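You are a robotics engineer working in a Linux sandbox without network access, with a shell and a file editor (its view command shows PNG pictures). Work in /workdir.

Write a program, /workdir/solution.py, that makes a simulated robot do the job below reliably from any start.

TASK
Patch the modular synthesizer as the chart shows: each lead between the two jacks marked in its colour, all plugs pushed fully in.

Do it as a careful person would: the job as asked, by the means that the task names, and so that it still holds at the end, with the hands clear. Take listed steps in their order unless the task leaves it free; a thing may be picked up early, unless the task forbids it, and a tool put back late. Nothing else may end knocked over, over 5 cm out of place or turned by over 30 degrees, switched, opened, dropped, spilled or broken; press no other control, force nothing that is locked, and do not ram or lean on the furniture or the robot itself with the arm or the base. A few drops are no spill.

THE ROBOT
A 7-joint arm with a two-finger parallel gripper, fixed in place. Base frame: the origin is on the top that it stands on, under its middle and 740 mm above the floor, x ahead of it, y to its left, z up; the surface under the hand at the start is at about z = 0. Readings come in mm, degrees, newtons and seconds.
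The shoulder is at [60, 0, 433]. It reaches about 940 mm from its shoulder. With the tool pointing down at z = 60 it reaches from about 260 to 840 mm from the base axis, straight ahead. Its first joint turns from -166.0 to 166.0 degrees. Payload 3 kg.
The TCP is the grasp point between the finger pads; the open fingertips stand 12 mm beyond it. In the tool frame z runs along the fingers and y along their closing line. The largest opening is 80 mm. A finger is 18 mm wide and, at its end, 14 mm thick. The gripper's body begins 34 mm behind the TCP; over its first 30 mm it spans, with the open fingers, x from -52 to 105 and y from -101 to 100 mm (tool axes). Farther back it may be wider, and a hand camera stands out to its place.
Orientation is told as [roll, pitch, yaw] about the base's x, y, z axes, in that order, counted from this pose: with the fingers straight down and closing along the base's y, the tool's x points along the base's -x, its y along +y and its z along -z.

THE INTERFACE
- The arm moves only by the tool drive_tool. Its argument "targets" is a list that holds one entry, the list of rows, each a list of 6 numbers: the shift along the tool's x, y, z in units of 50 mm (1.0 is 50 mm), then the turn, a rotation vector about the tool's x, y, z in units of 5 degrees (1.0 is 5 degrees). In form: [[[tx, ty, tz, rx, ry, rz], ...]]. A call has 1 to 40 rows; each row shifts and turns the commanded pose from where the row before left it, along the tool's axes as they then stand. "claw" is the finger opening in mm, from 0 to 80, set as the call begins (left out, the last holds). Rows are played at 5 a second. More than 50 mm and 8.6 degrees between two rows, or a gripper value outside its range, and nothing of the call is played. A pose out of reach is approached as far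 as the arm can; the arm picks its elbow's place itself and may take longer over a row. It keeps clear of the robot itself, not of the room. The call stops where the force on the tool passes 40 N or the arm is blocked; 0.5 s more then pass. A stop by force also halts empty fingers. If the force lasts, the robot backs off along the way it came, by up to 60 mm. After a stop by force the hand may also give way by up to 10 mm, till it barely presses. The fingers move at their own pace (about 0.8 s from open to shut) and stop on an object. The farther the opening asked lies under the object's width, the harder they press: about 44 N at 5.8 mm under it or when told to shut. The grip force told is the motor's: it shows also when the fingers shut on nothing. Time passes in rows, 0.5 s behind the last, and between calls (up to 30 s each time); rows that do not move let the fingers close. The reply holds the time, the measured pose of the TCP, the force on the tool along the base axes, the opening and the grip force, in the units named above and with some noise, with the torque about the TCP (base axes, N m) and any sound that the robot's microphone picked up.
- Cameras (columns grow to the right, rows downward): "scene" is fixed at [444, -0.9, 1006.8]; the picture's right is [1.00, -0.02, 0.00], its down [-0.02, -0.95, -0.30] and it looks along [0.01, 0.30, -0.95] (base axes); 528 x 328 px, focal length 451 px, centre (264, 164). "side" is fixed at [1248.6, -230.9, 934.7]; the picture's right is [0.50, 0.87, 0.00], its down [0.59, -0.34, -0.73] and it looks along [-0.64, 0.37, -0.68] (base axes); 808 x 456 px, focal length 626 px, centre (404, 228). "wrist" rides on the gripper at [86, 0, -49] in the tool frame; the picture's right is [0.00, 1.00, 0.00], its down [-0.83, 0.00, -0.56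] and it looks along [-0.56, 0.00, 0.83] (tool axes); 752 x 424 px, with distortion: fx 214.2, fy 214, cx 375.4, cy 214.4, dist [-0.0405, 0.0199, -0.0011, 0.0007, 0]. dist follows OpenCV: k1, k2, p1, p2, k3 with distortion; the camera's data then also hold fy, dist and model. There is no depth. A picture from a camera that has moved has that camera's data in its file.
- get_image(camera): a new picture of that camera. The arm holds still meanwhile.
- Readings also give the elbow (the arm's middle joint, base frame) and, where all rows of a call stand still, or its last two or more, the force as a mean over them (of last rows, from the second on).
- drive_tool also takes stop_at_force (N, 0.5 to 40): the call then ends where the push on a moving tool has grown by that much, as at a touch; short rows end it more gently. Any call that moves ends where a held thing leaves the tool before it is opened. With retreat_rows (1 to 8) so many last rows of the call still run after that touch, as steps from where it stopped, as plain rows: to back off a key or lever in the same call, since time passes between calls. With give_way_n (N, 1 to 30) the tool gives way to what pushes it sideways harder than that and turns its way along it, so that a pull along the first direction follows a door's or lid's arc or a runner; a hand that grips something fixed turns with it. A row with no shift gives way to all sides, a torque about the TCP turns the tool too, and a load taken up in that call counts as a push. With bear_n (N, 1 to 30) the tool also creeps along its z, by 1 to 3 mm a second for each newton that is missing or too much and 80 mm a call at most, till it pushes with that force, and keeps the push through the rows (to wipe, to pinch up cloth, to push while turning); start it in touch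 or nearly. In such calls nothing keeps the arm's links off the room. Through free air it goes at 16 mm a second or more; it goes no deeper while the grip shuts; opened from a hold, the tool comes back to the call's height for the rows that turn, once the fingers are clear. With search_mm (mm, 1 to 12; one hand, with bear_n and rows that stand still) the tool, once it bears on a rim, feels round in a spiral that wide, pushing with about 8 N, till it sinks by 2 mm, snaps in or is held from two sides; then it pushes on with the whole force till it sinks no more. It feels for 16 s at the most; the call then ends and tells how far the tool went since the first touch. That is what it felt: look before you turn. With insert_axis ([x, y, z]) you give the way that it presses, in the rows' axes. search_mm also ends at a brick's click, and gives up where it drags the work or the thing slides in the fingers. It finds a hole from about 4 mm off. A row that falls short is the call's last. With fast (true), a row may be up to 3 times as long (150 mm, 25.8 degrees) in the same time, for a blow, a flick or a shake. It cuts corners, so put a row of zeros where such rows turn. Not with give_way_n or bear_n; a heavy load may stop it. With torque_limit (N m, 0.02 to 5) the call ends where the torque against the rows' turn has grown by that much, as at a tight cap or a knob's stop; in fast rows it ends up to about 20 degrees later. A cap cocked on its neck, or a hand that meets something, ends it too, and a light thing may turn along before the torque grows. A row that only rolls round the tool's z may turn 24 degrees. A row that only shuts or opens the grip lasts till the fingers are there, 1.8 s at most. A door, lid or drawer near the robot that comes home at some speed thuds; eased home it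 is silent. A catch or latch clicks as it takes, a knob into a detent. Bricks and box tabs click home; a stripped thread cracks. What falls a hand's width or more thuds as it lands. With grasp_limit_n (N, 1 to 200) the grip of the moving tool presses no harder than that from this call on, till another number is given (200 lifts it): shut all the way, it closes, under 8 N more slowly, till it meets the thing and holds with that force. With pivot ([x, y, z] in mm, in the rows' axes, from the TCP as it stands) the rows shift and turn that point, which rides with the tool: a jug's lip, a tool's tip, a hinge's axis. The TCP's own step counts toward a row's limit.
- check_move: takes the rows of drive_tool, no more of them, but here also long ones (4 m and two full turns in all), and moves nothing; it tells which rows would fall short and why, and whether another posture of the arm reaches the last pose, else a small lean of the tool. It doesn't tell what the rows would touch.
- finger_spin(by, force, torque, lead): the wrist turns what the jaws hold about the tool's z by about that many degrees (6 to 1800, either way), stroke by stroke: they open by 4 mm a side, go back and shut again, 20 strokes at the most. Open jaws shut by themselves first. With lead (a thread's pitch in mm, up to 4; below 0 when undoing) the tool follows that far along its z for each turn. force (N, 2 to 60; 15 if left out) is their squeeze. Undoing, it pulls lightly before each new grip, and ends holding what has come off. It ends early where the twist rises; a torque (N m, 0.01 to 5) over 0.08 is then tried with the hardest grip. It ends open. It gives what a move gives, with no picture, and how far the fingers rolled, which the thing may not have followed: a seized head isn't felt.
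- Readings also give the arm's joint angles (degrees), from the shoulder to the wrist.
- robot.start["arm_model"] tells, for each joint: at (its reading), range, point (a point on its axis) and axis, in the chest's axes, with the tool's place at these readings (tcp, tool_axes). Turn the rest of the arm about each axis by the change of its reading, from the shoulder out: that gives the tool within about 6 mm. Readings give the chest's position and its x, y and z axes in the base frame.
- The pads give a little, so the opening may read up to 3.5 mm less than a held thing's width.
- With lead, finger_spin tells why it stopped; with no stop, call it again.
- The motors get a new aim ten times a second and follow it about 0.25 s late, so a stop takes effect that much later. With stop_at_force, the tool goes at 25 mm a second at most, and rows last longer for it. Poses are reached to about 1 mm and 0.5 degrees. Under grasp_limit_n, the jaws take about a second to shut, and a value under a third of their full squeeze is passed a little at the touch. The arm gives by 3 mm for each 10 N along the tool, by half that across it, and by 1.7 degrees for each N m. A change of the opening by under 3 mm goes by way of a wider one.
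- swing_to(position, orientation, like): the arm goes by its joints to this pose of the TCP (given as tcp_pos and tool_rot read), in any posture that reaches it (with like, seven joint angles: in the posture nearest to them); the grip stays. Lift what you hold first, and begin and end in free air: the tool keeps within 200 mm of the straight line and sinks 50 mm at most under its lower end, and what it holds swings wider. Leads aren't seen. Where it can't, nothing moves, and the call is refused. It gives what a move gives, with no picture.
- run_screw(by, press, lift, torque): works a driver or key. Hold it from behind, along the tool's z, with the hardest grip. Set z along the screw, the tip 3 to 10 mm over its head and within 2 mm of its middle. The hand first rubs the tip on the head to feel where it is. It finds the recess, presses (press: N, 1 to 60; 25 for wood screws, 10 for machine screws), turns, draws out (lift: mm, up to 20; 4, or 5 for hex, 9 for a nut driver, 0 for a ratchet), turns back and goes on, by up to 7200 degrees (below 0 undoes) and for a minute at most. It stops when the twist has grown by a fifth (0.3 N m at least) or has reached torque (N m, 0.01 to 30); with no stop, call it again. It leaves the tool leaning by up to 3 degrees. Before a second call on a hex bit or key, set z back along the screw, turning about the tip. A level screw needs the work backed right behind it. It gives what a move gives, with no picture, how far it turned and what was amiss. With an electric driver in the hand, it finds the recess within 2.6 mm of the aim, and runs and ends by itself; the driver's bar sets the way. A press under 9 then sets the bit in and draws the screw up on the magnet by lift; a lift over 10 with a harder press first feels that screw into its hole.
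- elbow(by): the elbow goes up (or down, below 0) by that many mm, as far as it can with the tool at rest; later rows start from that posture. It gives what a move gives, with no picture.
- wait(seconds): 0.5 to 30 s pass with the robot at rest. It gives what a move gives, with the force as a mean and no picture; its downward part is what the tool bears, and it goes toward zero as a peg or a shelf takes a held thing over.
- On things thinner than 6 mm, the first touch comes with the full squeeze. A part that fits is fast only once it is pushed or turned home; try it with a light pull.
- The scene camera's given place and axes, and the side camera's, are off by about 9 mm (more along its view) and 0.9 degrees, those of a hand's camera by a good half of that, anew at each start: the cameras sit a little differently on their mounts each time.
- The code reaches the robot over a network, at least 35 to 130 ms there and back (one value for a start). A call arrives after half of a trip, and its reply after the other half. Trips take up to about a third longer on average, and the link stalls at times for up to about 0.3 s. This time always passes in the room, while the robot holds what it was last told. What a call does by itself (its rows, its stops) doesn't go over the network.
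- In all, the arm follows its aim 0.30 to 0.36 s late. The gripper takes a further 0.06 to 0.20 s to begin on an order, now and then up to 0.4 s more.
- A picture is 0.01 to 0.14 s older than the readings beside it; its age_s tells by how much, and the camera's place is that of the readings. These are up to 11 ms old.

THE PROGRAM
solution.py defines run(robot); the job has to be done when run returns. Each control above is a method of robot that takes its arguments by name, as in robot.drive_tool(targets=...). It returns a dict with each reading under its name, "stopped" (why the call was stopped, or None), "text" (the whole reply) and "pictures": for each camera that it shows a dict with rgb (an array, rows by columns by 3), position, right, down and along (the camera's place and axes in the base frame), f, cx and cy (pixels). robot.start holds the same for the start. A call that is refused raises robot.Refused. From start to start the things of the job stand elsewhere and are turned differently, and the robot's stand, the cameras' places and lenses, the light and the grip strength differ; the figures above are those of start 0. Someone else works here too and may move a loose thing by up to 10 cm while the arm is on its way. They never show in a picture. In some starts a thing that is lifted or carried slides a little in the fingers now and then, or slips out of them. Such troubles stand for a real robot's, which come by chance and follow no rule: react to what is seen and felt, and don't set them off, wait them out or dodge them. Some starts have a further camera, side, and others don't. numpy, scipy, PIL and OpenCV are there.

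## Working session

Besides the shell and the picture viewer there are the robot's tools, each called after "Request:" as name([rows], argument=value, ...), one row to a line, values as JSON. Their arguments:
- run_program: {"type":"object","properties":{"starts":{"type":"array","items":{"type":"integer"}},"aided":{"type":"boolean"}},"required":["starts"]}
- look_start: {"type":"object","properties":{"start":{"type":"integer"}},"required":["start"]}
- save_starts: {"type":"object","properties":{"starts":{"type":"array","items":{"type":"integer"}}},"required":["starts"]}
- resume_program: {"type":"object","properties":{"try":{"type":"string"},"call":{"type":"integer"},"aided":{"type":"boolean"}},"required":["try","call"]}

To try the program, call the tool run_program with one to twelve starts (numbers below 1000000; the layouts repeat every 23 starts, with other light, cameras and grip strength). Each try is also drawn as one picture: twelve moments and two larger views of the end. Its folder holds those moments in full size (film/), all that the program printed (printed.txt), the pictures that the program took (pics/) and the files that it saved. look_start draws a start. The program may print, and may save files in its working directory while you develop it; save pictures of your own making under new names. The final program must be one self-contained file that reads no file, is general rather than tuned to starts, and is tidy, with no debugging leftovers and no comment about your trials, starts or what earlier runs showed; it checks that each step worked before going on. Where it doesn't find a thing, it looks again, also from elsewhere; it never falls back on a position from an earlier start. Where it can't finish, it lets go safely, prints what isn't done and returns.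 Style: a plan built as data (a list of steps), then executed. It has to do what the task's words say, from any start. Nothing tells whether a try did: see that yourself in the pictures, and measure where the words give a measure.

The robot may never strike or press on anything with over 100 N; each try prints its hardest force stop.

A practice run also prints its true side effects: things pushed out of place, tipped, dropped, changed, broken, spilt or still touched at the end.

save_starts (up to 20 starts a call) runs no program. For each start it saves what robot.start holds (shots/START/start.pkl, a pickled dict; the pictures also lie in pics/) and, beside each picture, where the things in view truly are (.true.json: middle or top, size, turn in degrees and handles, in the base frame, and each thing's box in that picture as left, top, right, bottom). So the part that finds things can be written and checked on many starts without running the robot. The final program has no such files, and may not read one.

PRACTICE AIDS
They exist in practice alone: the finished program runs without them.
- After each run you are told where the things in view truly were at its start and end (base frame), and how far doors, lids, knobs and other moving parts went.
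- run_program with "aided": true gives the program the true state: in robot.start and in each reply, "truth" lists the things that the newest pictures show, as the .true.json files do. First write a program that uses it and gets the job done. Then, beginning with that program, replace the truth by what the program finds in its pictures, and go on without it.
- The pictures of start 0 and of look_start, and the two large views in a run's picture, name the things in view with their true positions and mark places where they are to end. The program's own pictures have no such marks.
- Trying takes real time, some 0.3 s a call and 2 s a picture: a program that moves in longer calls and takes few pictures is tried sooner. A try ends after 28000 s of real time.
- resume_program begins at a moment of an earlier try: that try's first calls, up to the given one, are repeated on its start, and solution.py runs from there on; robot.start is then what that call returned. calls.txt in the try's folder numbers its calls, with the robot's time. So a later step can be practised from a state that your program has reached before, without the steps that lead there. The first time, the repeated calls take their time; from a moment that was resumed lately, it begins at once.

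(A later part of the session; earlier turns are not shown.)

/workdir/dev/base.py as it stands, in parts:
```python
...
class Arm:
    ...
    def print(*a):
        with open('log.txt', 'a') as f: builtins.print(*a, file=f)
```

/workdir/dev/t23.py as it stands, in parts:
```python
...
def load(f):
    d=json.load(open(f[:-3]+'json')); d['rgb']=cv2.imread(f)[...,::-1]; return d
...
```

Request:
run_program(starts=[200,201,202,203,204,205,206,207,208,209,210,211], aided=false)

```text
start 200: the program ran to its end; ended at 968 s after 568 calls; force stops 0; side effects: none; picture: runs/041_start200/film.png
truly, at the start (base frame, mm): yellow patch lead middle [206.0, -120.0, 2.0]; yellow plug middle [100.0, -170.0, 5.0], turned 125.0 degrees; yellow plug middle [123.0, -203.0, 5.0], turned 125.0 degrees; blue patch lead middle [270.0, -550.0, 2.0]; blue plug middle [155.0, -575.0, 5.0], turned 112.0 degrees; blue plug middle [170.0, -612.0, 5.0], turned 112.0 degrees; red patch lead middle [342.0, 89.0, 2.0]; red plug middle [225.0, 77.0, 5.0], turned 106.0 degrees; red plug middle [236.0, 38.0, 5.0], turned 106.0 degrees; green patch lead middle [170.0, -488.0, 2.0]; green plug middle [68.0, -430.0, 5.0], turned 70.0 degrees; green plug middle [55.0, -468.0, 5.0], turned 70.0 degrees; modular synthesizer middle [274.0, -302.0, 34.0], turned -92.0 degrees; patch chart middle [531.0, -222.0, 133.0], turned -86.0 degrees
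truly, at the end (base frame, mm): yellow patch lead middle [234.0, -266.0, 89.0]; yellow plug middle [215.0, -257.0, 63.0], turned -3.0 degrees; yellow plug middle [212.0, -187.0, 63.0], turned 50.0 degrees; blue patch lead middle [264.0, -297.0, 91.0]; blue plug middle [219.0, -327.0, 63.0], turned -111.0 degrees; blue plug middle [213.0, -222.0, 63.0], turned 109.0 degrees; red patch lead middle [222.0, -384.0, 82.0]; red plug middle [217.0, -292.0, 63.0], turned 89.0 degrees; red plug middle [223.0, -397.0, 63.0], turned 140.0 degrees; green patch lead middle [288.0, -402.0, 101.0]; green plug middle [224.0, -431.0, 63.0], turned 16.0 degrees; green plug middle [221.0, -361.0, 63.0], turned -78.0 degrees
All leads are patched.

start 201: the program ran to its end; ended at 949 s after 554 calls; force stops 0; side effects: none; picture: runs/041_start201/film.png
truly, at the start (base frame, mm): yellow patch lead middle [249.0, 180.0, 12.0]; yellow plug middle [153.0, 112.0, 5.0], turned 156.0 degrees; yellow plug middle [189.0, 96.0, 5.0], turned 156.0 degrees; blue patch lead middle [545.0, 223.0, 2.0]; blue plug middle [507.0, 112.0, 5.0], turned 171.0 degrees; blue plug middle [546.0, 106.0, 5.0], turned 171.0 degrees; red patch lead middle [72.0, 393.0, 2.0]; red plug middle [-14.0, 314.0, 5.0], turned 143.0 degrees; red plug middle [17.0, 289.0, 5.0], turned 143.0 degrees; green patch lead middle [406.0, 234.0, 2.0]; green plug middle [381.0, 119.0, 5.0], turned 178.0 degrees; green plug middle [421.0, 117.0, 5.0], turned 177.0 degrees; patch chart middle [411.0, 551.0, 133.0], turned 8.0 degrees; modular synthesizer middle [297.0, 299.0, 34.0], turned 15.0 degrees
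truly, at the end (base frame, mm): yellow patch lead middle [205.0, 284.0, 80.0]; yellow plug middle [188.0, 224.0, 63.0], turned 35.0 degrees; yellow plug middle [256.0, 240.0, 63.0], turned 141.0 degrees; blue patch lead middle [265.0, 316.0, 109.0]; blue plug middle [222.0, 232.0, 63.0], turned -153.0 degrees; blue plug middle [324.0, 257.0, 63.0], turned 176.0 degrees; red patch lead middle [335.0, 264.0, 90.0]; red plug middle [290.0, 249.0, 63.0], turned -163.0 degrees; red plug middle [392.0, 274.0, 63.0], turned -88.0 degrees; green patch lead middle [391.0, 276.0, 92.0]; green plug middle [426.0, 282.0, 63.0], turned -160.0 degrees; green plug middle [358.0, 266.0, 63.0], turned 76.0 degrees; orange block middle [760.0, 212.0, 30.0], turned 5.0 degrees
All leads are patched.

start 202: the program ran to its end; ended at 2823 s after 1461 calls; force stops 0; side effects: none; picture: runs/041_start202/film.png
truly, at the start (base frame, mm): yellow patch lead middle [171.0, -187.0, 2.0]; yellow plug middle [67.0, -135.0, 5.0], turned 73.0 degrees; yellow plug middle [55.0, -173.0, 5.0], turned 73.0 degrees; blue patch lead middle [154.0, -597.0, 2.0]; blue plug middle [39.0, -566.0, 5.0], turned 91.0 degrees; blue plug middle [40.0, -606.0, 5.0], turned 91.0 degrees; red patch lead middle [357.0, -1.0, 2.0]; red plug middle [240.0, 7.0, 5.0], turned 96.0 degrees; red plug middle [244.0, -32.0, 5.0], turned 96.0 degrees; green patch lead middle [247.0, -515.0, 2.0]; green plug middle [131.0, -527.0, 5.0], turned 106.0 degrees; green plug middle [142.0, -566.0, 5.0], turned 106.0 degrees; patch chart middle [510.0, -326.0, 133.0], turned -91.0 degrees
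truly, at the end (base frame, mm): yellow patch lead middle [123.0, -249.0, 116.0]; yellow plug middle [148.0, -280.0, 63.0], turned -99.0 degrees; yellow plug middle [135.0, -212.0, 63.0], turned 108.0 degrees; blue patch lead middle [219.0, -283.0, 83.0]; blue plug middle [162.0, -349.0, 63.0], turned -107.0 degrees; blue plug middle [141.0, -246.0, 64.0], turned 95.0 degrees; red patch lead middle [176.0, -328.0, 88.0]; red plug middle [155.0, -315.0, 64.0], turned 106.0 degrees; red plug middle [175.0, -418.0, 64.0], turned -46.0 degrees; green patch lead middle [147.0, -392.0, 62.0]; green plug middle [182.0, -452.0, 63.0], turned 19.0 degrees; green plug middle [168.0, -383.0, 63.0], turned -64.0 degrees; modular synthesizer middle [203.0, -323.0, 34.0], turned -79.0 degrees
Could not free the yellow lead from under the case: the lead cannot be taken anywhere.
Could not plug the yellow lead into jack 1: the lead cannot be taken anywhere.
Could not plug the yellow lead into jack 3: the lead cannot be taken anywhere.
All leads are patched.

start 203: the program ran to its end; ended at 871 s after 517 calls; force stops 0; side effects: none; picture: runs/041_start203/film.png
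truly, at the start (base frame, mm): yellow patch lead middle [312.0, 225.0, 2.0]; yellow plug middle [254.0, 123.0, 5.0], turned 160.0 degrees; yellow plug middle [291.0, 110.0, 5.0], turned 160.0 degrees; blue patch lead middle [656.0, 227.0, 2.0]; blue plug middle [684.0, 113.0, 5.0], turned -156.0 degrees; blue plug middle [721.0, 129.0, 5.0], turned -156.0 degrees; red patch lead middle [222.0, 199.0, 2.0]; red plug middle [156.0, 102.0, 5.0], turned 155.0 degrees; red plug middle [192.0, 85.0, 5.0], turned 155.0 degrees; green patch lead middle [602.0, 190.0, 4.0]; green plug middle [593.0, 73.0, 5.0], turned -144.0 degrees; green plug middle [626.0, 97.0, 5.0], turned -144.0 degrees; modular synthesizer middle [436.0, 260.0, 34.0], turned -3.0 degrees
truly, at the end (base frame, mm): yellow patch lead middle [369.0, 242.0, 84.0]; yellow plug middle [308.0, 228.0, 63.0], turned 111.0 degrees; yellow plug middle [378.0, 223.0, 63.0], turned -99.0 degrees; blue patch lead middle [408.0, 289.0, 125.0]; blue plug middle [447.0, 217.0, 63.0], turned -29.0 degrees; blue plug middle [343.0, 225.0, 63.0], turned 173.0 degrees; red patch lead middle [427.0, 229.0, 84.0]; red plug middle [517.0, 211.0, 63.0], turned -174.0 degrees; red plug middle [413.0, 220.0, 63.0], turned 3.0 degrees; green patch lead middle [502.0, 275.0, 95.0]; green plug middle [552.0, 208.0, 63.0], turned -2.0 degrees; green plug middle [482.0, 214.0, 63.0], turned -171.0 degrees; modular synthesizer middle [434.0, 264.0, 34.0], turned -5.0 degrees
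All leads are patched.

start 204: the program ran to its end; ended at 1241 s after 697 calls; force stops 0; side effects: none; picture: runs/041_start204/film.png
truly, at the start (base frame, mm): yellow patch lead middle [250.0, 167.0, 2.0]; yellow plug middle [180.0, 83.0, 5.0], turned 134.0 degrees; yellow plug middle [208.0, 55.0, 5.0], turned 134.0 degrees; blue patch lead middle [753.0, -124.0, 2.0]; blue plug middle [638.0, -148.0, 5.0], turned 111.0 degrees; blue plug middle [652.0, -185.0, 5.0], turned 111.0 degrees; red patch lead middle [211.0, 352.0, 2.0]; red plug middle [156.0, 248.0, 5.0], turned 162.0 degrees; red plug middle [193.0, 236.0, 5.0], turned 162.0 degrees; green patch lead middle [495.0, -102.0, 2.0]; green plug middle [380.0, -123.0, 5.0], turned 111.0 degrees; green plug middle [394.0, -161.0, 5.0], turned 111.0 degrees; patch chart middle [552.0, 290.0, 133.0], turned -44.0 degrees; modular synthesizer middle [410.0, 64.0, 34.0], turned -58.0 degrees
truly, at the end (base frame, mm): yellow patch lead middle [291.0, 113.0, 70.0]; yellow plug middle [340.0, 85.0, 63.0], turned -20.0 degrees; yellow plug middle [304.0, 145.0, 63.0], turned 173.0 degrees; blue patch lead middle [403.0, 115.0, 95.0]; blue plug middle [322.0, 115.0, 63.0], turned 162.0 degrees; blue plug middle [376.0, 25.0, 63.0], turned 110.0 degrees; red patch lead middle [438.0, 33.0, 112.0]; red plug middle [358.0, 55.0, 63.0], turned 154.0 degrees; red plug middle [413.0, -35.0, 63.0], turned -35.0 degrees; green patch lead middle [466.0, -5.0, 101.0]; green plug middle [394.0, -5.0, 63.0], turned 168.0 degrees; green plug middle [431.0, -65.0, 63.0], turned -164.0 degrees; orange block middle [652.0, -352.0, 30.0], turned -40.0 degrees; teal block middle [716.0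, -288.0, 45.0], turned -46.0 degrees
All leads are patched.

start 205: the program ran to its end; ended at 908 s after 553 calls; force stops 0; side effects: none; picture: runs/041_start205/film.png
truly, at the start (base frame, mm): yellow patch lead middle [379.0, 258.0, 2.0]; yellow plug middle [316.0, 160.0, 5.0], turned 157.0 degrees; yellow plug middle [353.0, 144.0, 5.0], turned 157.0 degrees; blue patch lead middle [726.0, 247.0, 2.0]; blue plug middle [678.0, 138.0, 5.0], turned 176.0 degrees; blue plug middle [718.0, 135.0, 5.0], turned 176.0 degrees; red patch lead middle [79.0, 392.0, 2.0]; red plug middle [135.0, 289.0, 5.0], turned -142.0 degrees; red plug middle [167.0, 314.0, 5.0], turned -142.0 degrees; green patch lead middle [631.0, 352.0, 2.0]; green plug middle [654.0, 237.0, 5.0], turned -159.0 degrees; green plug middle [691.0, 251.0, 5.0], turned -159.0 degrees; patch chart middle [419.0, 579.0, 133.0], turned -3.0 degrees
truly, at the end (base frame, mm): yellow patch lead middle [331.0, 282.0, 99.0]; yellow plug middle [317.0, 246.0, 63.0], turned -28.0 degrees; yellow plug middle [387.0, 243.0, 63.0], turned -83.0 degrees; blue patch lead middle [378.0, 271.0, 87.0]; blue plug middle [352.0, 245.0, 63.0], turned 170.0 degrees; blue plug middle [457.0, 240.0, 63.0], turned 26.0 degrees; red patch lead middle [437.0, 233.0, 91.0]; red plug middle [422.0, 241.0, 63.0], turned 176.0 degrees; red plug middle [527.0, 237.0, 63.0], turned -26.0 degrees; green patch lead middle [525.0, 217.0, 67.0]; green plug middle [562.0, 235.0, 63.0], turned 38.0 degrees; green plug middle [492.0, 238.0, 63.0], turned -172.0 degrees; modular synthesizer middle [441.0, 287.0, 34.0], turned -3.0 degrees
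All leads are patched.

start 206: the program ran to its end; ended at 1078 s after 633 calls; force stops 0; side effects: none; picture: runs/041_start206/film.png
truly, at the start (base frame, mm): yellow patch lead middle [285.0, -36.0, 2.0]; yellow plug middle [253.0, -141.0, 5.0], turned 158.0 degrees; yellow plug middle [290.0, -156.0, 5.0], turned 158.0 degrees; blue patch lead middle [769.0, -196.0, 3.0]; blue plug middle [674.0, -265.0, 5.0], turned 135.0 degrees; blue plug middle [703.0, -293.0, 5.0], turned 132.0 degrees; red patch lead middle [303.0, 232.0, 2.0]; red plug middle [237.0, 135.0, 5.0], turned 155.0 degrees; red plug middle [273.0, 119.0, 5.0], turned 155.0 degrees; green patch lead middle [696.0, -240.0, 2.0]; green plug middle [590.0, -289.0, 5.0], turned 126.0 degrees; green plug middle [612.0, -323.0, 5.0], turned 125.0 degrees; modular synthesizer middle [464.0, -94.0, 34.0], turned -49.0 degrees; patch chart middle [692.0, 107.0, 133.0], turned -33.0 degrees
truly, at the end (base frame, mm): yellow patch lead middle [420.0, -60.0, 81.0]; yellow plug middle [393.0, -87.0, 63.0], turned -37.0 degrees; yellow plug middle [347.0, -35.0, 63.0], turned 165.0 degrees; blue patch lead middle [462.0, -62.0, 130.0]; blue plug middle [370.0, -61.0, 63.0], turned 130.0 degrees; blue plug middle [441.0, -139.0, 63.0], turned 142.0 degrees; red patch lead middle [414.0, -125.0, 75.0]; red plug middle [417.0, -113.0, 63.0], turned 137.0 degrees; red plug middle [488.0, -191.0, 63.0], turned -88.0 degrees; green patch lead middle [529.0, -165.0, 93.0]; green plug middle [511.0, -217.0, 63.0], turned -24.0 degrees; green plug middle [464.0, -165.0, 63.0], turned 137.0 degrees
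All leads are patched.

start 207: the program ran to its end; ended at 742 s after 465 calls; force stops 0; side effects: none; picture: runs/041_start207/film.png
truly, at the start (base frame, mm): yellow patch lead middle [326.0, 193.0, 2.0]; yellow plug middle [298.0, 80.0, 5.0], turned 176.0 degrees; yellow plug middle [338.0, 77.0, 5.0], turned 176.0 degrees; blue patch lead middle [770.0, 220.0, 2.0]; blue plug middle [723.0, 112.0, 5.0], turned 167.0 degrees; blue plug middle [762.0, 103.0, 5.0], turned 167.0 degrees; red patch lead middle [149.0, 405.0, 2.0]; red plug middle [99.0, 298.0, 5.0], turned 165.0 degrees; red plug middle [138.0, 288.0, 5.0], turned 165.0 degrees; green patch lead middle [595.0, 198.0, 2.0]; green plug middle [580.0, 82.0, 5.0], turned -178.0 degrees; green plug middle [620.0, 83.0, 5.0], turned -178.0 degrees; modular synthesizer middle [441.0, 351.0, 34.0], turned -2.0 degrees; patch chart middle [375.0, 599.0, 133.0], turned -1.0 degrees
truly, at the end (base frame, mm): yellow patch lead middle [413.0, 330.0, 80.0]; yellow plug middle [396.0, 313.0, 63.0], turned 42.0 degrees; yellow plug middle [326.0, 310.0, 63.0], turned 20.0 degrees; blue patch lead middle [387.0, 319.0, 91.0]; blue plug middle [361.0, 312.0, 63.0], turned 179.0 degrees; blue plug middle [466.0, 317.0, 63.0], turned -76.0 degrees; red patch lead middle [470.0, 330.0, 102.0]; red plug middle [536.0, 320.0, 63.0], turned 8.0 degrees; red plug middle [431.0, 315.0, 63.0], turned -174.0 degrees; green patch lead middle [480.0, 332.0, 95.0]; green plug middle [571.0, 322.0, 63.0], turned 32.0 degrees; green plug middle [501.0, 319.0, 63.0], turned -46.0 degrees; modular synthesizer middle [446.0, 362.0, 34.0], turned 3.0 degrees
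All leads are patched.

start 208: the program ran to its end; ended at 960 s after 564 calls; force stops 1, the hardest at 40 N; side effects: none; picture: runs/041_start208/film.png
truly, at the start (base frame, mm): yellow patch lead middle [108.0, 390.0, 4.0]; yellow plug middle [102.0, 273.0, 5.0], turned -175.0 degrees; yellow plug middle [141.0, 279.0, 5.0], turned -170.0 degrees; blue patch lead middle [706.0, 272.0, 2.0]; blue plug middle [665.0, 163.0, 5.0], turned 169.0 degrees; blue plug middle [704.0, 155.0, 5.0], turned 169.0 degrees; red patch lead middle [65.0, 394.0, 2.0]; red plug middle [-1.0, 310.0, 5.0], turned 160.0 degrees; red plug middle [17.0, 278.0, 5.0], turned 151.0 degrees; green patch lead middle [442.0, 226.0, 2.0]; green plug middle [431.0, 109.0, 5.0], turned -176.0 degrees; green plug middle [471.0, 112.0, 5.0], turned -176.0 degrees; modular synthesizer middle [360.0, 302.0, 34.0], turned 6.0 degrees; patch chart middle [426.0, 553.0, 133.0], turned 3.0 degrees
truly, at the end (base frame, mm): yellow patch lead middle [319.0, 289.0, 84.0]; yellow plug middle [241.0, 243.0, 63.0], turned -157.0 degrees; yellow plug middle [311.0, 249.0, 63.0], turned -127.0 degrees; blue patch lead middle [299.0, 302.0, 97.0]; blue plug middle [276.0, 246.0, 63.0], turned -164.0 degrees; blue plug middle [381.0, 256.0, 63.0], turned 18.0 degrees; red patch lead middle [359.0, 285.0, 86.0]; red plug middle [346.0, 253.0, 63.0], turned -164.0 degrees; red plug middle [451.0, 262.0, 63.0], turned 163.0 degrees; green patch lead middle [401.0, 290.0, 100.0]; green plug middle [416.0, 259.0, 63.0], turned -23.0 degrees; green plug middle [485.0, 266.0, 63.0], turned 106.0 degrees
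All leads are patched.

start 209: the program ran to its end; ended at 942 s after 563 calls; force stops 0; side effects: none; picture: runs/041_start209/film.png
truly, at the start (base frame, mm): yellow patch lead middle [370.0, 196.0, 2.0]; yellow plug middle [299.0, 103.0, 5.0], turned 152.0 degrees; yellow plug middle [334.0, 84.0, 5.0], turned 152.0 degrees; blue patch lead middle [699.0, 260.0, 4.0]; blue plug middle [732.0, 147.0, 5.0], turned -152.0 degrees; blue plug middle [769.0, 166.0, 5.0], turned -155.0 degrees; red patch lead middle [114.0, 393.0, 2.0]; red plug middle [73.0, 283.0, 5.0], turned 169.0 degrees; red plug middle [113.0, 276.0, 5.0], turned 169.0 degrees; green patch lead middle [701.0, 234.0, 4.0]; green plug middle [620.0, 145.0, 5.0], turned 142.0 degrees; green plug middle [661.0, 126.0, 5.0], turned 147.0 degrees; modular synthesizer middle [450.0, 282.0, 34.0], turned -6.0 degrees
truly, at the end (base frame, mm): yellow patch lead middle [335.0, 283.0, 101.0]; yellow plug middle [324.0, 249.0, 63.0], turned -72.0 degrees; yellow plug middle [393.0, 242.0, 63.0], turned 9.0 degrees; blue patch lead middle [362.0, 223.0, 67.0]; blue plug middle [359.0, 245.0, 63.0], turned 8.0 degrees; blue plug middle [463.0, 235.0, 63.0], turned -76.0 degrees; red patch lead middle [508.0, 229.0, 85.0]; red plug middle [533.0, 227.0, 63.0], turned 24.0 degrees; red plug middle [428.0, 238.0, 63.0], turned 175.0 degrees; green patch lead middle [566.0, 229.0, 78.0]; green plug middle [567.0, 224.0, 63.0], turned 37.0 degrees; green plug middle [498.0, 231.0, 63.0], turned -177.0 degrees; modular synthesizer middle [450.0, 282.0, 34.0], turned -6.0 degrees
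All leads are patched.

start 210: the program ran to its end; ended at 1179 s after 714 calls; force stops 1, the hardest at 40 N; side effects: none; picture: runs/041_start210/film.png
truly, at the start (base frame, mm): yellow patch lead middle [287.0, -68.0, 2.0]; yellow plug middle [172.0, -46.0, 5.0], turned 89.0 degrees; yellow plug middle [171.0, -86.0, 5.0], turned 89.0 degrees; blue patch lead middle [161.0, -527.0, 2.0]; blue plug middle [53.0, -571.0, 5.0], turned 121.0 degrees; blue plug middle [74.0, -605.0, 5.0], turned 122.0 degrees; red patch lead middle [307.0, 36.0, 2.0]; red plug middle [189.0, 33.0, 5.0], turned 102.0 degrees; red plug middle [197.0, -6.0, 5.0], turned 102.0 degrees; green patch lead middle [251.0, -456.0, 3.0]; green plug middle [139.0, -494.0, 5.0], turned 115.0 degrees; green plug middle [165.0, -535.0, 5.0], turned 124.0 degrees; modular synthesizer middle [267.0, -295.0, 34.0], turned -81.0 degrees; patch chart middle [506.0, -235.0, 133.0], turned -96.0 degrees; brown block middle [342.0, -760.0, 60.0], turned -86.0 degrees; teal block middle [252.0, -760.0, 45.0], turned -91.0 degrees
truly, at the end (base frame, mm): yellow patch lead middle [179.0, -194.0, 58.0]; yellow plug middle [214.0, -252.0, 63.0], turned -42.0 degrees; yellow plug middle [202.0, -183.0, 63.0], turned 140.0 degrees; blue patch lead middle [257.0, -283.0, 85.0]; blue plug middle [208.0, -218.0, 63.0], turned -94.0 degrees; blue plug middle [227.0, -321.0, 63.0], turned 128.0 degrees; red patch lead middle [227.0, -360.0, 73.0]; red plug middle [240.0, -390.0, 63.0], turned -52.0 degrees; red plug middle [221.0, -287.0, 63.0], turned 99.0 degrees; green patch lead middle [211.0, -398.0, 61.0]; green plug middle [246.0, -424.0, 63.0], turned 110.0 degrees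; green plug middle [233.0, -355.0, 63.0], turned 95.0 degrees
All leads are patched.

start 211: the program ran to its end; ended at 782 s after 475 calls; force stops 0; side effects: none; picture: runs/041_start211/film.png
truly, at the start (base frame, mm): yellow patch lead middle [263.0, 262.0, 2.0]; yellow plug middle [237.0, 153.0, 5.0], turned 164.0 degrees; yellow plug middle [276.0, 142.0, 5.0], turned 164.0 degrees; blue patch lead middle [697.0, 213.0, 4.0]; blue plug middle [748.0, 106.0, 5.0], turned -144.0 degrees; blue plug middle [780.0, 131.0, 5.0], turned -147.0 degrees; red patch lead middle [135.0, 387.0, 2.0]; red plug middle [146.0, 270.0, 5.0], turned -165.0 degrees; red plug middle [184.0, 280.0, 5.0], turned -165.0 degrees; green patch lead middle [717.0, 209.0, 5.0]; green plug middle [632.0, 134.0, 5.0], turned 149.0 degrees; green plug middle [658.0, 105.0, 5.0], turned 148.0 degrees; patch chart middle [367.0, 564.0, 133.0], turned -9.0 degrees; modular synthesizer middle [441.0, 275.0, 34.0], turned -1.0 degrees
truly, at the end (base frame, mm): yellow patch lead middle [339.0, 287.0, 86.0]; yellow plug middle [317.0, 231.0, 63.0], turned -176.0 degrees; yellow plug middle [388.0, 230.0, 63.0], turned -132.0 degrees; blue patch lead middle [426.0, 291.0, 117.0]; blue plug middle [353.0, 231.0, 63.0], turned 179.0 degrees; blue plug middle [457.0, 229.0, 63.0], turned -149.0 degrees; red patch lead middle [467.0, 261.0, 102.0]; red plug middle [528.0, 228.0, 63.0], turned -27.0 degrees; red plug middle [423.0, 230.0, 63.0], turned 178.0 degrees; green patch lead middle [504.0, 254.0, 78.0]; green plug middle [563.0, 228.0, 63.0], turned -23.0 degrees; green plug middle [493.0, 229.0, 63.0], turned 170.0 degrees; modular synthesizer middle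 [441.0, 275.0, 34.0], turned -1.0 degrees
All leads are patched.
```

View /workdir/runs/041_start202/film.png

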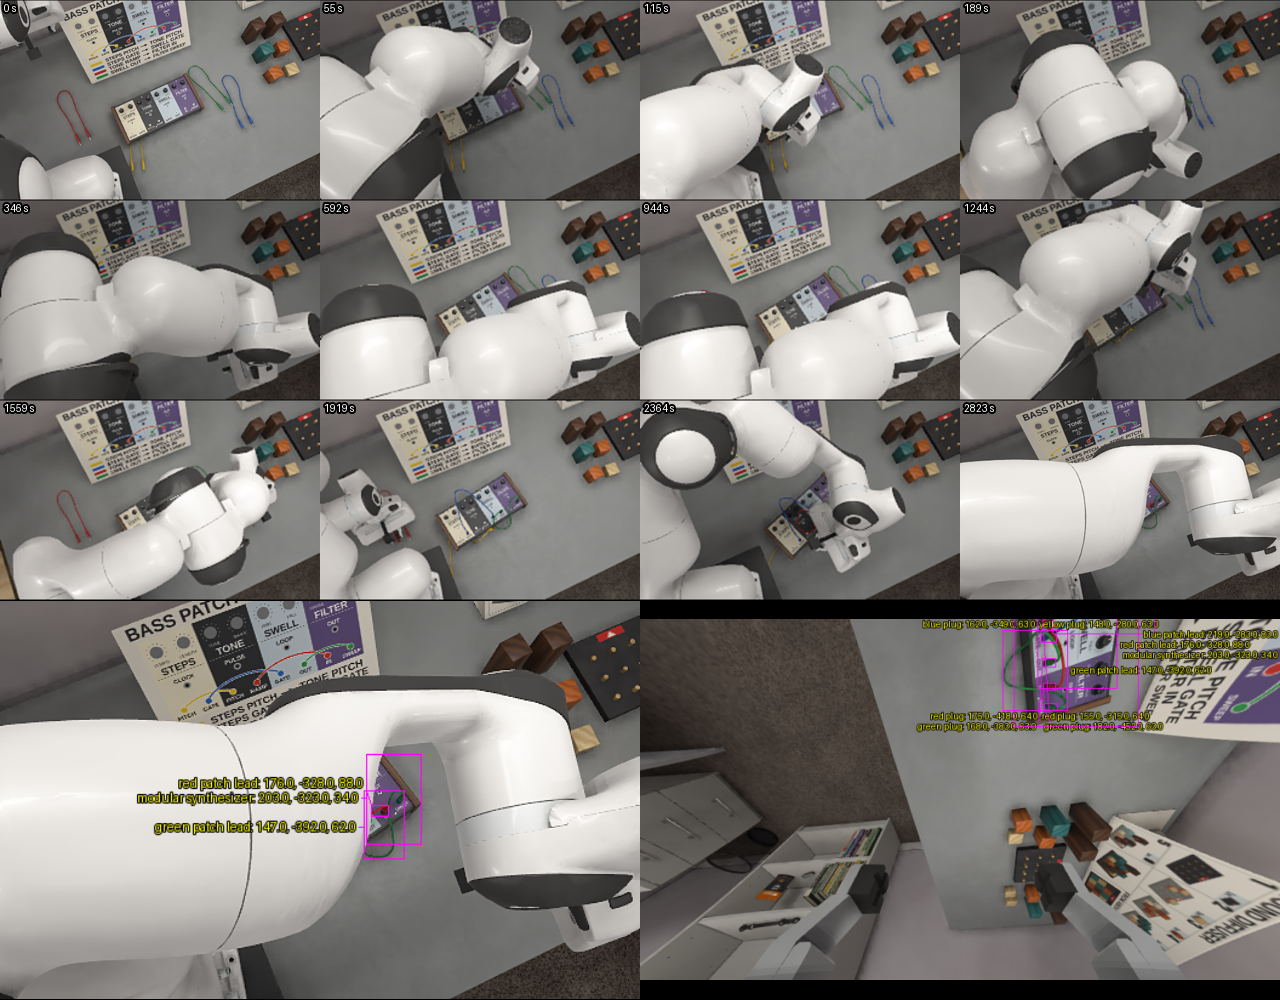

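```bash
cd /workdir; ls runs/041_start202 | head; head -5 runs/041_start202/calls.txt | cut -c1-300; for d in runs/041_*; do echo "--- $d"; grep -iE 'thud|left the|leaves|slip|40 N|blocked' $d/calls.txt | cut -c1-260 | head -5; done; ls shots | tr '\n' ' '; cat shots/18/pics/*scene*.true.json 2>/dev/null | head -c 1500
```

```text
calls.txt
film
film.png
pics
printed.txt
solution.py
1 1.1 s drive_tool
2 3.4 s drive_tool
3 3.5 s get_image
4 4.0 s check_move
5 7.3 s drive_tool
--- runs/041_start200
--- runs/041_start201
--- runs/041_start202
--- runs/041_start203
--- runs/041_start204
--- runs/041_start205
--- runs/041_start206
--- runs/041_start207
--- runs/041_start208
--- runs/041_start209
--- runs/041_start210
--- runs/041_start211
0 1 10 11 12 13 14 15 16 17 18 19 2 20 21 22 3 4 5 6 7 8 9 {"time_s": 0.0, "things": [{"name": "yellow patch lead", "centre": [171.0, -188.0, 2.0], "corners": [[77.0, -180.0, 5.0], [236.0, -226.0, 2.0], [242.0, -184.0, 2.0], [88.0, -142.0, 5.0]], "top_z": 5.0, "box": [161, 182, 201, 193]}, {"name": "yellow plug", "centre": [66.0, -135.0, 5.0], "size": [10.0, 10.0, 50.0], "yaw": 73.0, "tilt": 90, "foot_top_z": [0.0, 10.0], "box": [138, 184, 161, 190]}, {"name": "yellow plug", "centre": [55.0, -173.0, 5.0], "size": [10.0, 10.0, 50.0], "yaw": 73.0, "tilt": 90, "foot_top_z": [0.0, 10.0], "box": [142, 191, 166, 197]}, {"name": "blue patch lead", "centre": [154.0, -597.0, 2.0], "corners": [[62.0, -605.0, 5.0], [229.0, -620.0, 2.0], [233.0, -589.0, 2.0], [62.0, -565.0, 5.0]], "top_z": 5.0, "box": [290, 239, 381, 283]}, {"name": "blue plug", "centre": [39.0, -566.0, 5.0], "size": [10.0, 10.0, 50.0], "yaw": 91.0, "tilt": 90, "foot_top_z": [0.0, 10.0], "box": [266, 269, 291, 284]}, {"name": "blue plug", "centre": [39.0, -606.0, 5.0], "size": [10.0, 10.0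, 50.0], "yaw": 91.0, "tilt": 90, "foot_top_z": [0.0, 10.0], "box": [286, 280, 311, 297]}, {"name": "red patch lead", "centre": [357.0, -2.0, 2.0], "corners": [[263.0, 10.0, 5.0], [267.0, -30.0, 5.0], [434.0, -14.0, 2.0], [431.0, 20.0, 2.0]], "top_z": 5.0, "box": [189, 142, 241, 154]}, {"name": "red plug", "centre": [240.0, 7.0, 5.0], "size": [10.0, 10.0, 50.0], "yaw": 96.0, "tilt": 90, "foot_top_z": [0.0, 10.0], "box": [174, 153, 189, 158]}, {"name": "red plug", "centre": [244.0, -32.0, 5.0], "
```

```bash
cd /workdir && python3 - <<'EOF'
import json,glob
for s in range(23):
    r=[t for f in glob.glob(f'shots/{s}/pics/*.true.json') for t in json.load(open(f))['things'] if t['name'].startswith('modular')]
    print(s, r[0]['centre'] if r else None, r[0].get('yaw') if r else None)
EOF
cat runs/041_start202/printed.txt; awk '{c[$4]++} END{for(k in c) print k,c[k]}' runs/041_start202/calls.txt; ls runs/041_start202/pics | wc -l; ls runs/041_start202/pics | head -8; cat runs/041_start202/pics/$(ls runs/041_start202/pics | grep json | head -1) | head -c 600; ls -d runs/*_start{18,41,64,87,110} 2>/dev/null
```

```text
0 None None
1 [360.0, 302.0, 34.0] 6.0
2 [450.0, 282.0, 34.0] -6.0
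3 [267.0, -295.0, 34.0] -81.0
4 [441.0, 275.0, 34.0] -1.0
5 [444.0, 323.0, 34.0] 11.0
6 [452.0, 290.0, 34.0] 1.0
7 [461.0, -47.0, 34.0] -46.0
8 [449.0, 259.0, 34.0] -9.0
9 [433.0, 293.0, 34.0] -1.0
10 [399.0, 306.0, 34.0] -6.0
11 [456.0, 258.0, 34.0] -11.0
12 None None
13 [535.0, -106.0, 34.0] -64.0
14 [390.0, 312.0, 34.0] -6.0
15 None None
16 [274.0, -302.0, 34.0] -92.0
17 [297.0, 299.0, 34.0] 15.0
18 [221.0, -304.0, 34.0] -89.0
19 [436.0, 260.0, 34.0] -3.0
20 [410.0, 64.0, 34.0] -58.0
21 [445.0, 280.0, 34.0] 0.0
22 [464.0, -94.0, 34.0] -49.0
Could not free the yellow lead from under the case: the lead cannot be taken anywhere.
Could not plug the yellow lead into jack 1: the lead cannot be taken anywhere.
Could not plug the yellow lead into jack 3: the lead cannot be taken anywhere.
All leads are patched.
get_image 297
drive_tool 686
swing_to 17
check_move 460
600
000_scene.json
000_scene.png
000_side.json
000_side.png
000_wrist.json
000_wrist.png
003_wrist.json
003_wrist.png
{"position": [20.4, -219.1, 1017.4], "right": [-0.4035, -0.915, 0.0], "down": [-0.8866, 0.391, -0.2471], "along": [0.2261, -0.0997, -0.969], "f": 450.6, "cx": 264.0, "cy": 164.0, "age_s": 0.063}runs/012_start18
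runs/013_start18
runs/018_start18
runs/020_start18
runs/021_start18
runs/022_start41
runs/024_start18
runs/024_start41
runs/025_start18
runs/028_start64
runs/029_start64
runs/030_start64
runs/031_start64
runs/034_start64
runs/035_start64
runs/035_start87
runs/036_start64
runs/037_start110
```

```bash
cd /workdir && cat dev/pf.py dev/mont.py; awk '$4=="get_image"{printf "%s:%d ", $1,$2}' runs/041_start202/calls.txt
```

```text
import sys,glob
def pf(run,call,before=1,after=0):
    g=[int(l.split()[0]) for l in open(f'/workdir/runs/{run}/calls.txt') if 'get_image' in l]
    f=sorted([x for x in glob.glob(f'/workdir/runs/{run}/pics/*.png') if '/000_' not in x],key=lambda x:int(x.split('/')[-1].split('_')[0]))
    k=sum(c<=call for c in g); return f[k-before:k+after]
if __name__=='__main__':
    a=sys.argv; print(' '.join(x+(':'+a[5] if len(a)>5 and 'wrist' in x else '') for x in pf(a[1],int(a[2]),int(a[3]),int(a[4]))))
import sys, cv2, numpy as np
# usage: mont.py out cols scale files[:x0,y0,x1,y1]...
out, cols, sc = sys.argv[1], int(sys.argv[2]), float(sys.argv[3])
ims=[]
for f in sys.argv[4:]:
    crop=None
    if ':' in f: f,c=f.split(':'); crop=[int(v) for v in c.split(',')]
    im=cv2.imread(f)
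    if crop: im=im[crop[1]:crop[3],crop[0]:crop[2]]
    im=cv2.resize(im,None,fx=sc,fy=sc,interpolation=cv2.INTER_CUBIC if sc>1 else cv2.INTER_AREA)
    cv2.putText(im,f.split('/')[-1][:-4],(3,14),0,0.5,(0,255,255),1)
    ims.append(im)
h=max(i.shape[0] for i in ims); w=max(i.shape[1] for i in ims)
ims=[np.pad(i,((0,h-i.shape[0]),(0,w-i.shape[1]),(0,0))) for i in ims]
while len(ims)%cols: ims.append(ims[0]*0)
cv2.imwrite(out,np.vstack([np.hstack(ims[i:i+cols]) for i in range(0,len(ims),cols)]))
3:3 6:7 9:10 12:14 15:19 18:23 21:27 24:30 27:35 30:38 33:41 36:45 39:48 66:97 69:100 89:136 92:139 107:167 110:170 113:172 130:207 133:210 136:212 154:250 157:252 160:255 165:291 168:294 171:296 174:300 177:304 180:308 183:311 186:314 191:350 194:352 197:355 200:359 203:362 206:366 209:369 212:372 225:416 228:418 231:422 234:425 237:430 240:432 243:436 250:477 253:481 256:484 259:487 262:491 265:495 268:498 271:501 276:537 279:539 282:542 285:546 288:549 291:554 294:556 297:560 302:595 305:598 308:601 311:604 314:608 317:612 320:615 323:618 328:654 331:657 334:660 337:663 340:667 343:671 346:674 349:677 354:713 357:716 360:718 363:722 366:726 369:730 372:733 375:736 380:772 383:774 386:777 389:781 392:784 395:788 398:791 401:794 406:830 409:833 412:836 415:839 418:843 421:847 424:850 427:853 432:889 435:892 438:895 441:898 444:902 447:906 450:909 453:912 458:948 461:951 464:954 467:957 470:961 473:965 476:968 479:971 484:1007 487:1009 490:1012 493:1016 496:1019 499:1024 502:1026 505:1030 510:1065 513:1068 516:1071 519:1075 522:1078 525:1082 528:1085 531:1088 536:1124 539:1127 542:1130 545:1134 548:1137 551:1141 554:1144 557:1147 562:1183 565:1186 568:1189 571:1192 574:1196 577:1200 580:1203 583:1206 596:1245 599:1248 602:1251 605:1255 608:1259 611:1263 614:1266 617:1269 622:1305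 625:1307 628:1310 631:1314 634:1318 637:1322 640:1325 643:1328 648:1364 651:1366 654:1369 657:1373 660:1376 663:1381 666:1383 669:1387 674:1422 677:1425 680:1428 683:1432 686:1435 689:1440 692:1443 695:1446 700:1482 703:1484 706:1487 709:1491 712:1494 715:1498 718:1501 721:1504 726:1540 729:1543 732:1546 736:1551 739:1553 761:1590 772:1614 775:1617 779:1623 782:1626 797:1649 834:1715 837:1717 859:1764 862:1767 866:1776 869:1778 887:1807 904:1842 907:1845 911:1851 914:1853 927:1874 938:1898 941:1900 948:1910 951:1912 973:1954 987:1984 990:1986 1007:2028 1010:2031 1014:2037 1017:2039 1030:2059 1040:2083 1043:2085 1046:2087 1049:2091 1052:2094 1055:2096 1058:2103 1061:2105 1064:2107 1067:2109 1070:2115 1073:2119 1076:2124 1079:2127 1082:2130 1085:2135 1088:2138 1091:2141 1094:2145 1097:2149 1100:2152 1103:2155 1115:2193 1118:2196 1121:2200 1124:2204 1127:2208 1130:2210 1133:2214 1144:2267 1147:2270 1165:2314 1168:2316 1171:2319 1217:2441 1220:2444 1223:2447 1226:2449 1242:2471 1258:2491 1272:2512 1275:2514 1293:2535 1296:2538 1299:2541 1302:2544 1306:2548 1309:2550 1334:2587 1344:2611 1347:2613 1364:2655 1367:2657 1384:2701 1387:2704 1391:2709 1394:2711 1409:2736 1419:2759 1431:2790 1434:2792 1437:2795 1440:2799 1443:2801 1446:2804 1449:2810 1452:2812 1455:2814 1458:2816 
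```

```bash
cd /workdir && P=runs/041_start202/pics; python3 dev/mont.py v/a.png 2 0.9 $(python3 dev/pf.py 041_start202 39 1 0) $(python3 dev/pf.py 041_start202 69 1 0) $(python3 dev/pf.py 041_start202 92 1 0) $(python3 dev/pf.py 041_start202 113 1 0) $(python3 dev/pf.py 041_start202 157 1 0) $(python3 dev/pf.py 041_start202 1147 1 0)
```

```text
(no output)
```

View /workdir/v/a.png

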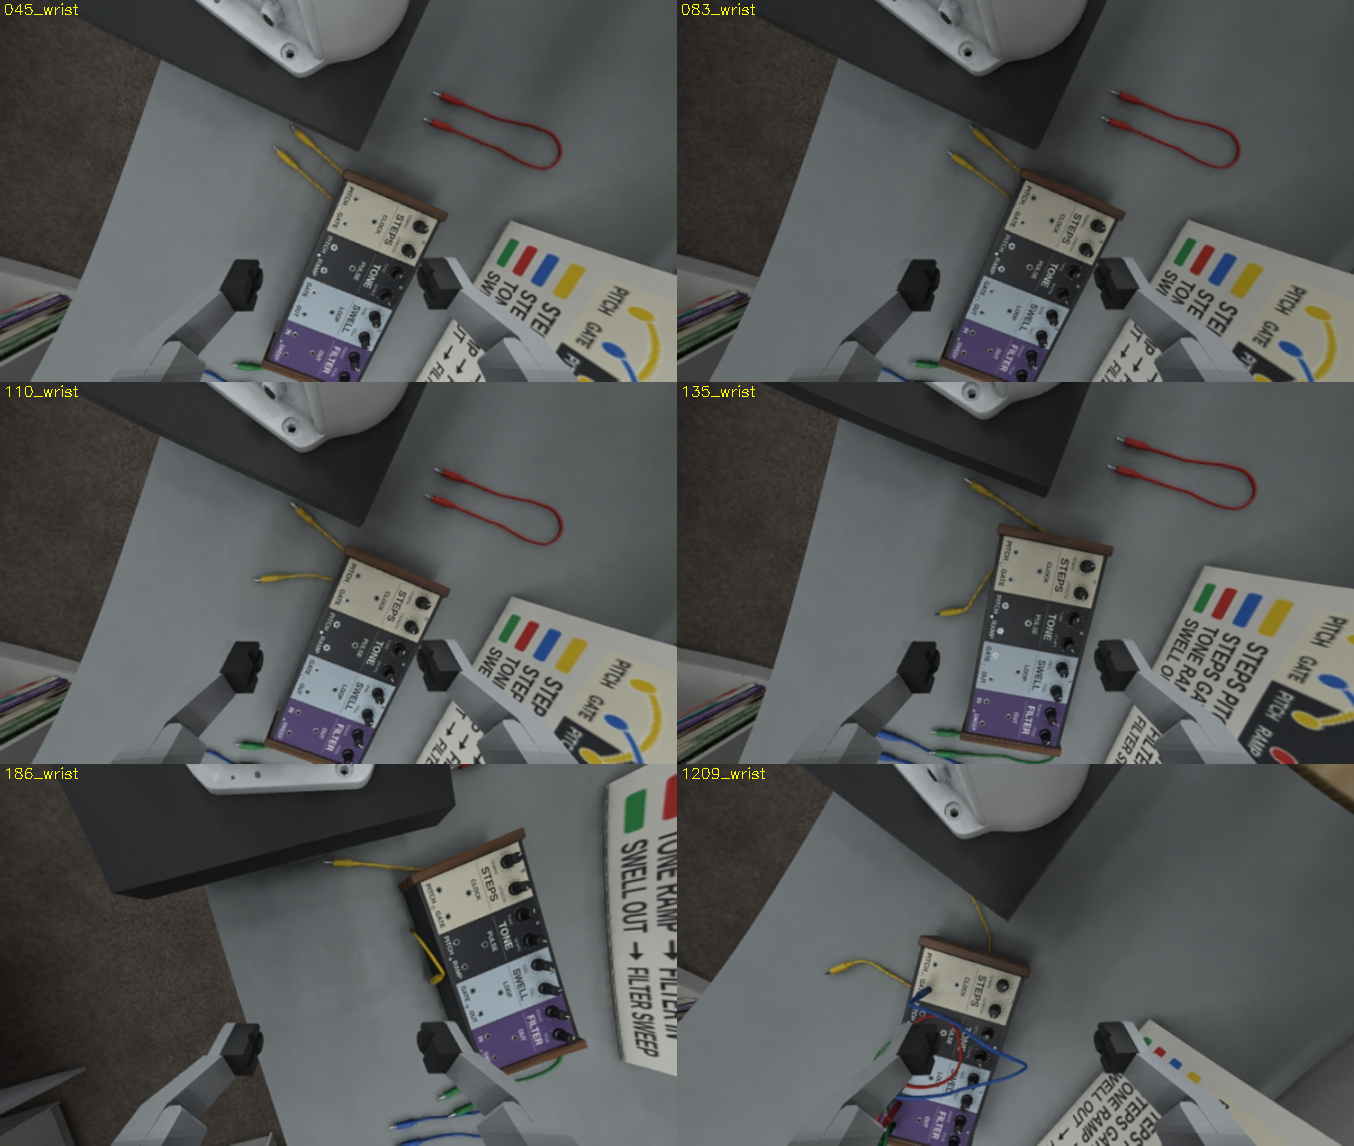

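```bash
cd /workdir && python3 dev/mont.py v/a.png 2 0.9 $(python3 dev/pf.py 041_start202 136 1 0) $(python3 dev/pf.py 041_start202 177 5 0); sed -n 113,160p runs/041_start202/calls.txt | awk '{printf "%s:%s:%s ",$1,$2,substr($4,1,2)}'; cat src/dbg.py | cut -c1-260
```

```text
113:172.6:ge 114:173.5:ch 115:173.7:ch 116:177.4:dr 117:181.3:dr 118:184.2:dr 119:186.4:dr 120:188.9:dr 121:189.2:ch 122:191.9:dr 123:194.7:dr 124:197.7:dr 125:201.2:dr 126:203.3:dr 127:205.2:dr 128:205.3:ch 129:207.7:dr 130:207.8:ge 131:208.0:ch 132:210.1:dr 133:210.2:ge 134:210.4:ch 135:212.5:dr 136:212.6:ge 137:213.5:ch 138:213.7:ch 139:217.8:dr 140:221.8:dr 141:225.1:dr 142:227.0:dr 143:229.3:dr 144:229.6:ch 145:232.3:dr 146:235.1:dr 147:237.8:dr 148:240.8:dr 149:243.9:dr 150:245.8:dr 151:247.8:dr 152:247.9:ch 153:250.2:dr 154:250.3:ge 155:250.5:ch 156:252.8:dr 157:252.9:ge 158:253.1:ch 159:255.2:dr 160:255.3:ge import builtins, pickle, time
def note(*a):
    with open('log.txt', 'a') as f: builtins.print(*a, file=f)
np.set_printoptions(precision=1, suppress=True, linewidth=200)
SHARE=[0]; KEPT=[]; TRUTH=[]; NF=[0]
def keep(s, reply):
    TRUTH[:] = reply.get('truth') or []
def clock(s): return 't=%.0f' % s.hand.clock+' call=%d'%CALLS[0]
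def film(s):
    if 'side' in s.robot.start['pictures']: s.robot.get_image(camera='side')
def compare(s, colour, plug, tag):
    T=[t for t in TRUTH if t['name']==COLOURS[colour]+' plug']
    if not T: return
    t=min(T,key=lambda t:length(t['centre']-plug.behind(10)))
    note('    [%s] est-true'%tag, plug.behind(10)-t['centre'], 'tilt est %.1f true'%(90+plug.pitch), t['tilt'])
def draw(s, plugs):
    M=s.bench.table; RGB=np.array([[0,220,255],[255,90,40],[30,30,255],[60,200,0]])
    im=np.ascontiguousarray(np.where(M.inland[::2,::2,None]>0,120,60)*(1-M.cover[::2,::2].sum(2,keepdims=True).clip(0,1))+M.cover[::2,::2]@RGB)
    px=lambda p: tuple(((M.frame.from_base(p)[:2]-M.LOW)/2).astype(int))
    for p in s.bench.cloud[::7]: cv2.circle(im,px(p),0,(0,0,0),-1)
    for q in plugs: cv2.line(im,px(q.shoulder),px(q.behind(-20)),(255,255,255),2)
    NF[0]+=1; cv2.imwrite('map%02d.png'%NF[0],im[::-1].clip(0,255).astype(np.uint8)); return 'map%02d'%NF[0]
def draw3(b,pts,marks=()):
    im=np.full((380+170,600,3),90,np.uint8); C=[(0,220,255),(255,90,40),(30,30,255),(60,200,0),(0,0,0),(255,255,255)]
    for c,p in [(4,b.cloud[::5])]+list(enumerate(pts))+[(5,np.reshape(marks,(-1,3)))]:
        for x,y,z in b.synth.from_base(p).astype(int):
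            if abs(x)<299 and -229<y<149: cv2.circle(im,(x+300,150-y),int(c!=4),C[c],-1); cv2.circle(im,(x+300,545-z),int(c!=4),C[c],-1)
    NF[0]+=1; cv2.imwrite('air%02d.png'%NF[0],im); return 'air%02d'%NF[0]
FORCES=[]; STATE=[]; CALLS=[0]; TROUBLES=[0]; LIMIT=14
class Abort(Exception): pass
def troubled(s, trouble):
    note('  TROUBLE', trouble, s.hand.joints, clock(s)); film(s.hand); TROUBLES[0]+=1
    if TROUBLES[0]>=LIMIT: raise Abort()
class Counting:
    def __init__(s, robot): s.r=robot; s.start=robot.start; s.Refused=robot.Refused
    def __getattr__(s, name):
        def call(**k):
            CALLS[0]+=1; reply=getattr(s.r,name)(**k)
            if reply.get('heard'): note('   heard', reply['heard'], 'call', CALLS[0])
            if 'force' in str(reply.get('stopped')) and 'as was asked' not in str(reply.get('stopped')): note('   FORCE STOP', CALLS[0], str(reply['stopped'])[:90], {a:b for a,b in k.items() if a!='targets'})
            if reply.get('clock',0)>2600: raise Abort()
            return reply
        return call
_run=run
def run(robot):
    try: _run(Counting(robot))
    except Abort: note('ABORTED')
    finally:
        s=STATE[0]; pickle.dump(dict(mount=s.eyes.mount,synth=(s.bench.synth.x,s.bench.synth.y,s.bench.synth.yaw)),open('state.pkl','wb')); note('END',sorted(s.bench.plugged),clock(s),'cpu %.0f'%time.process_time())
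```

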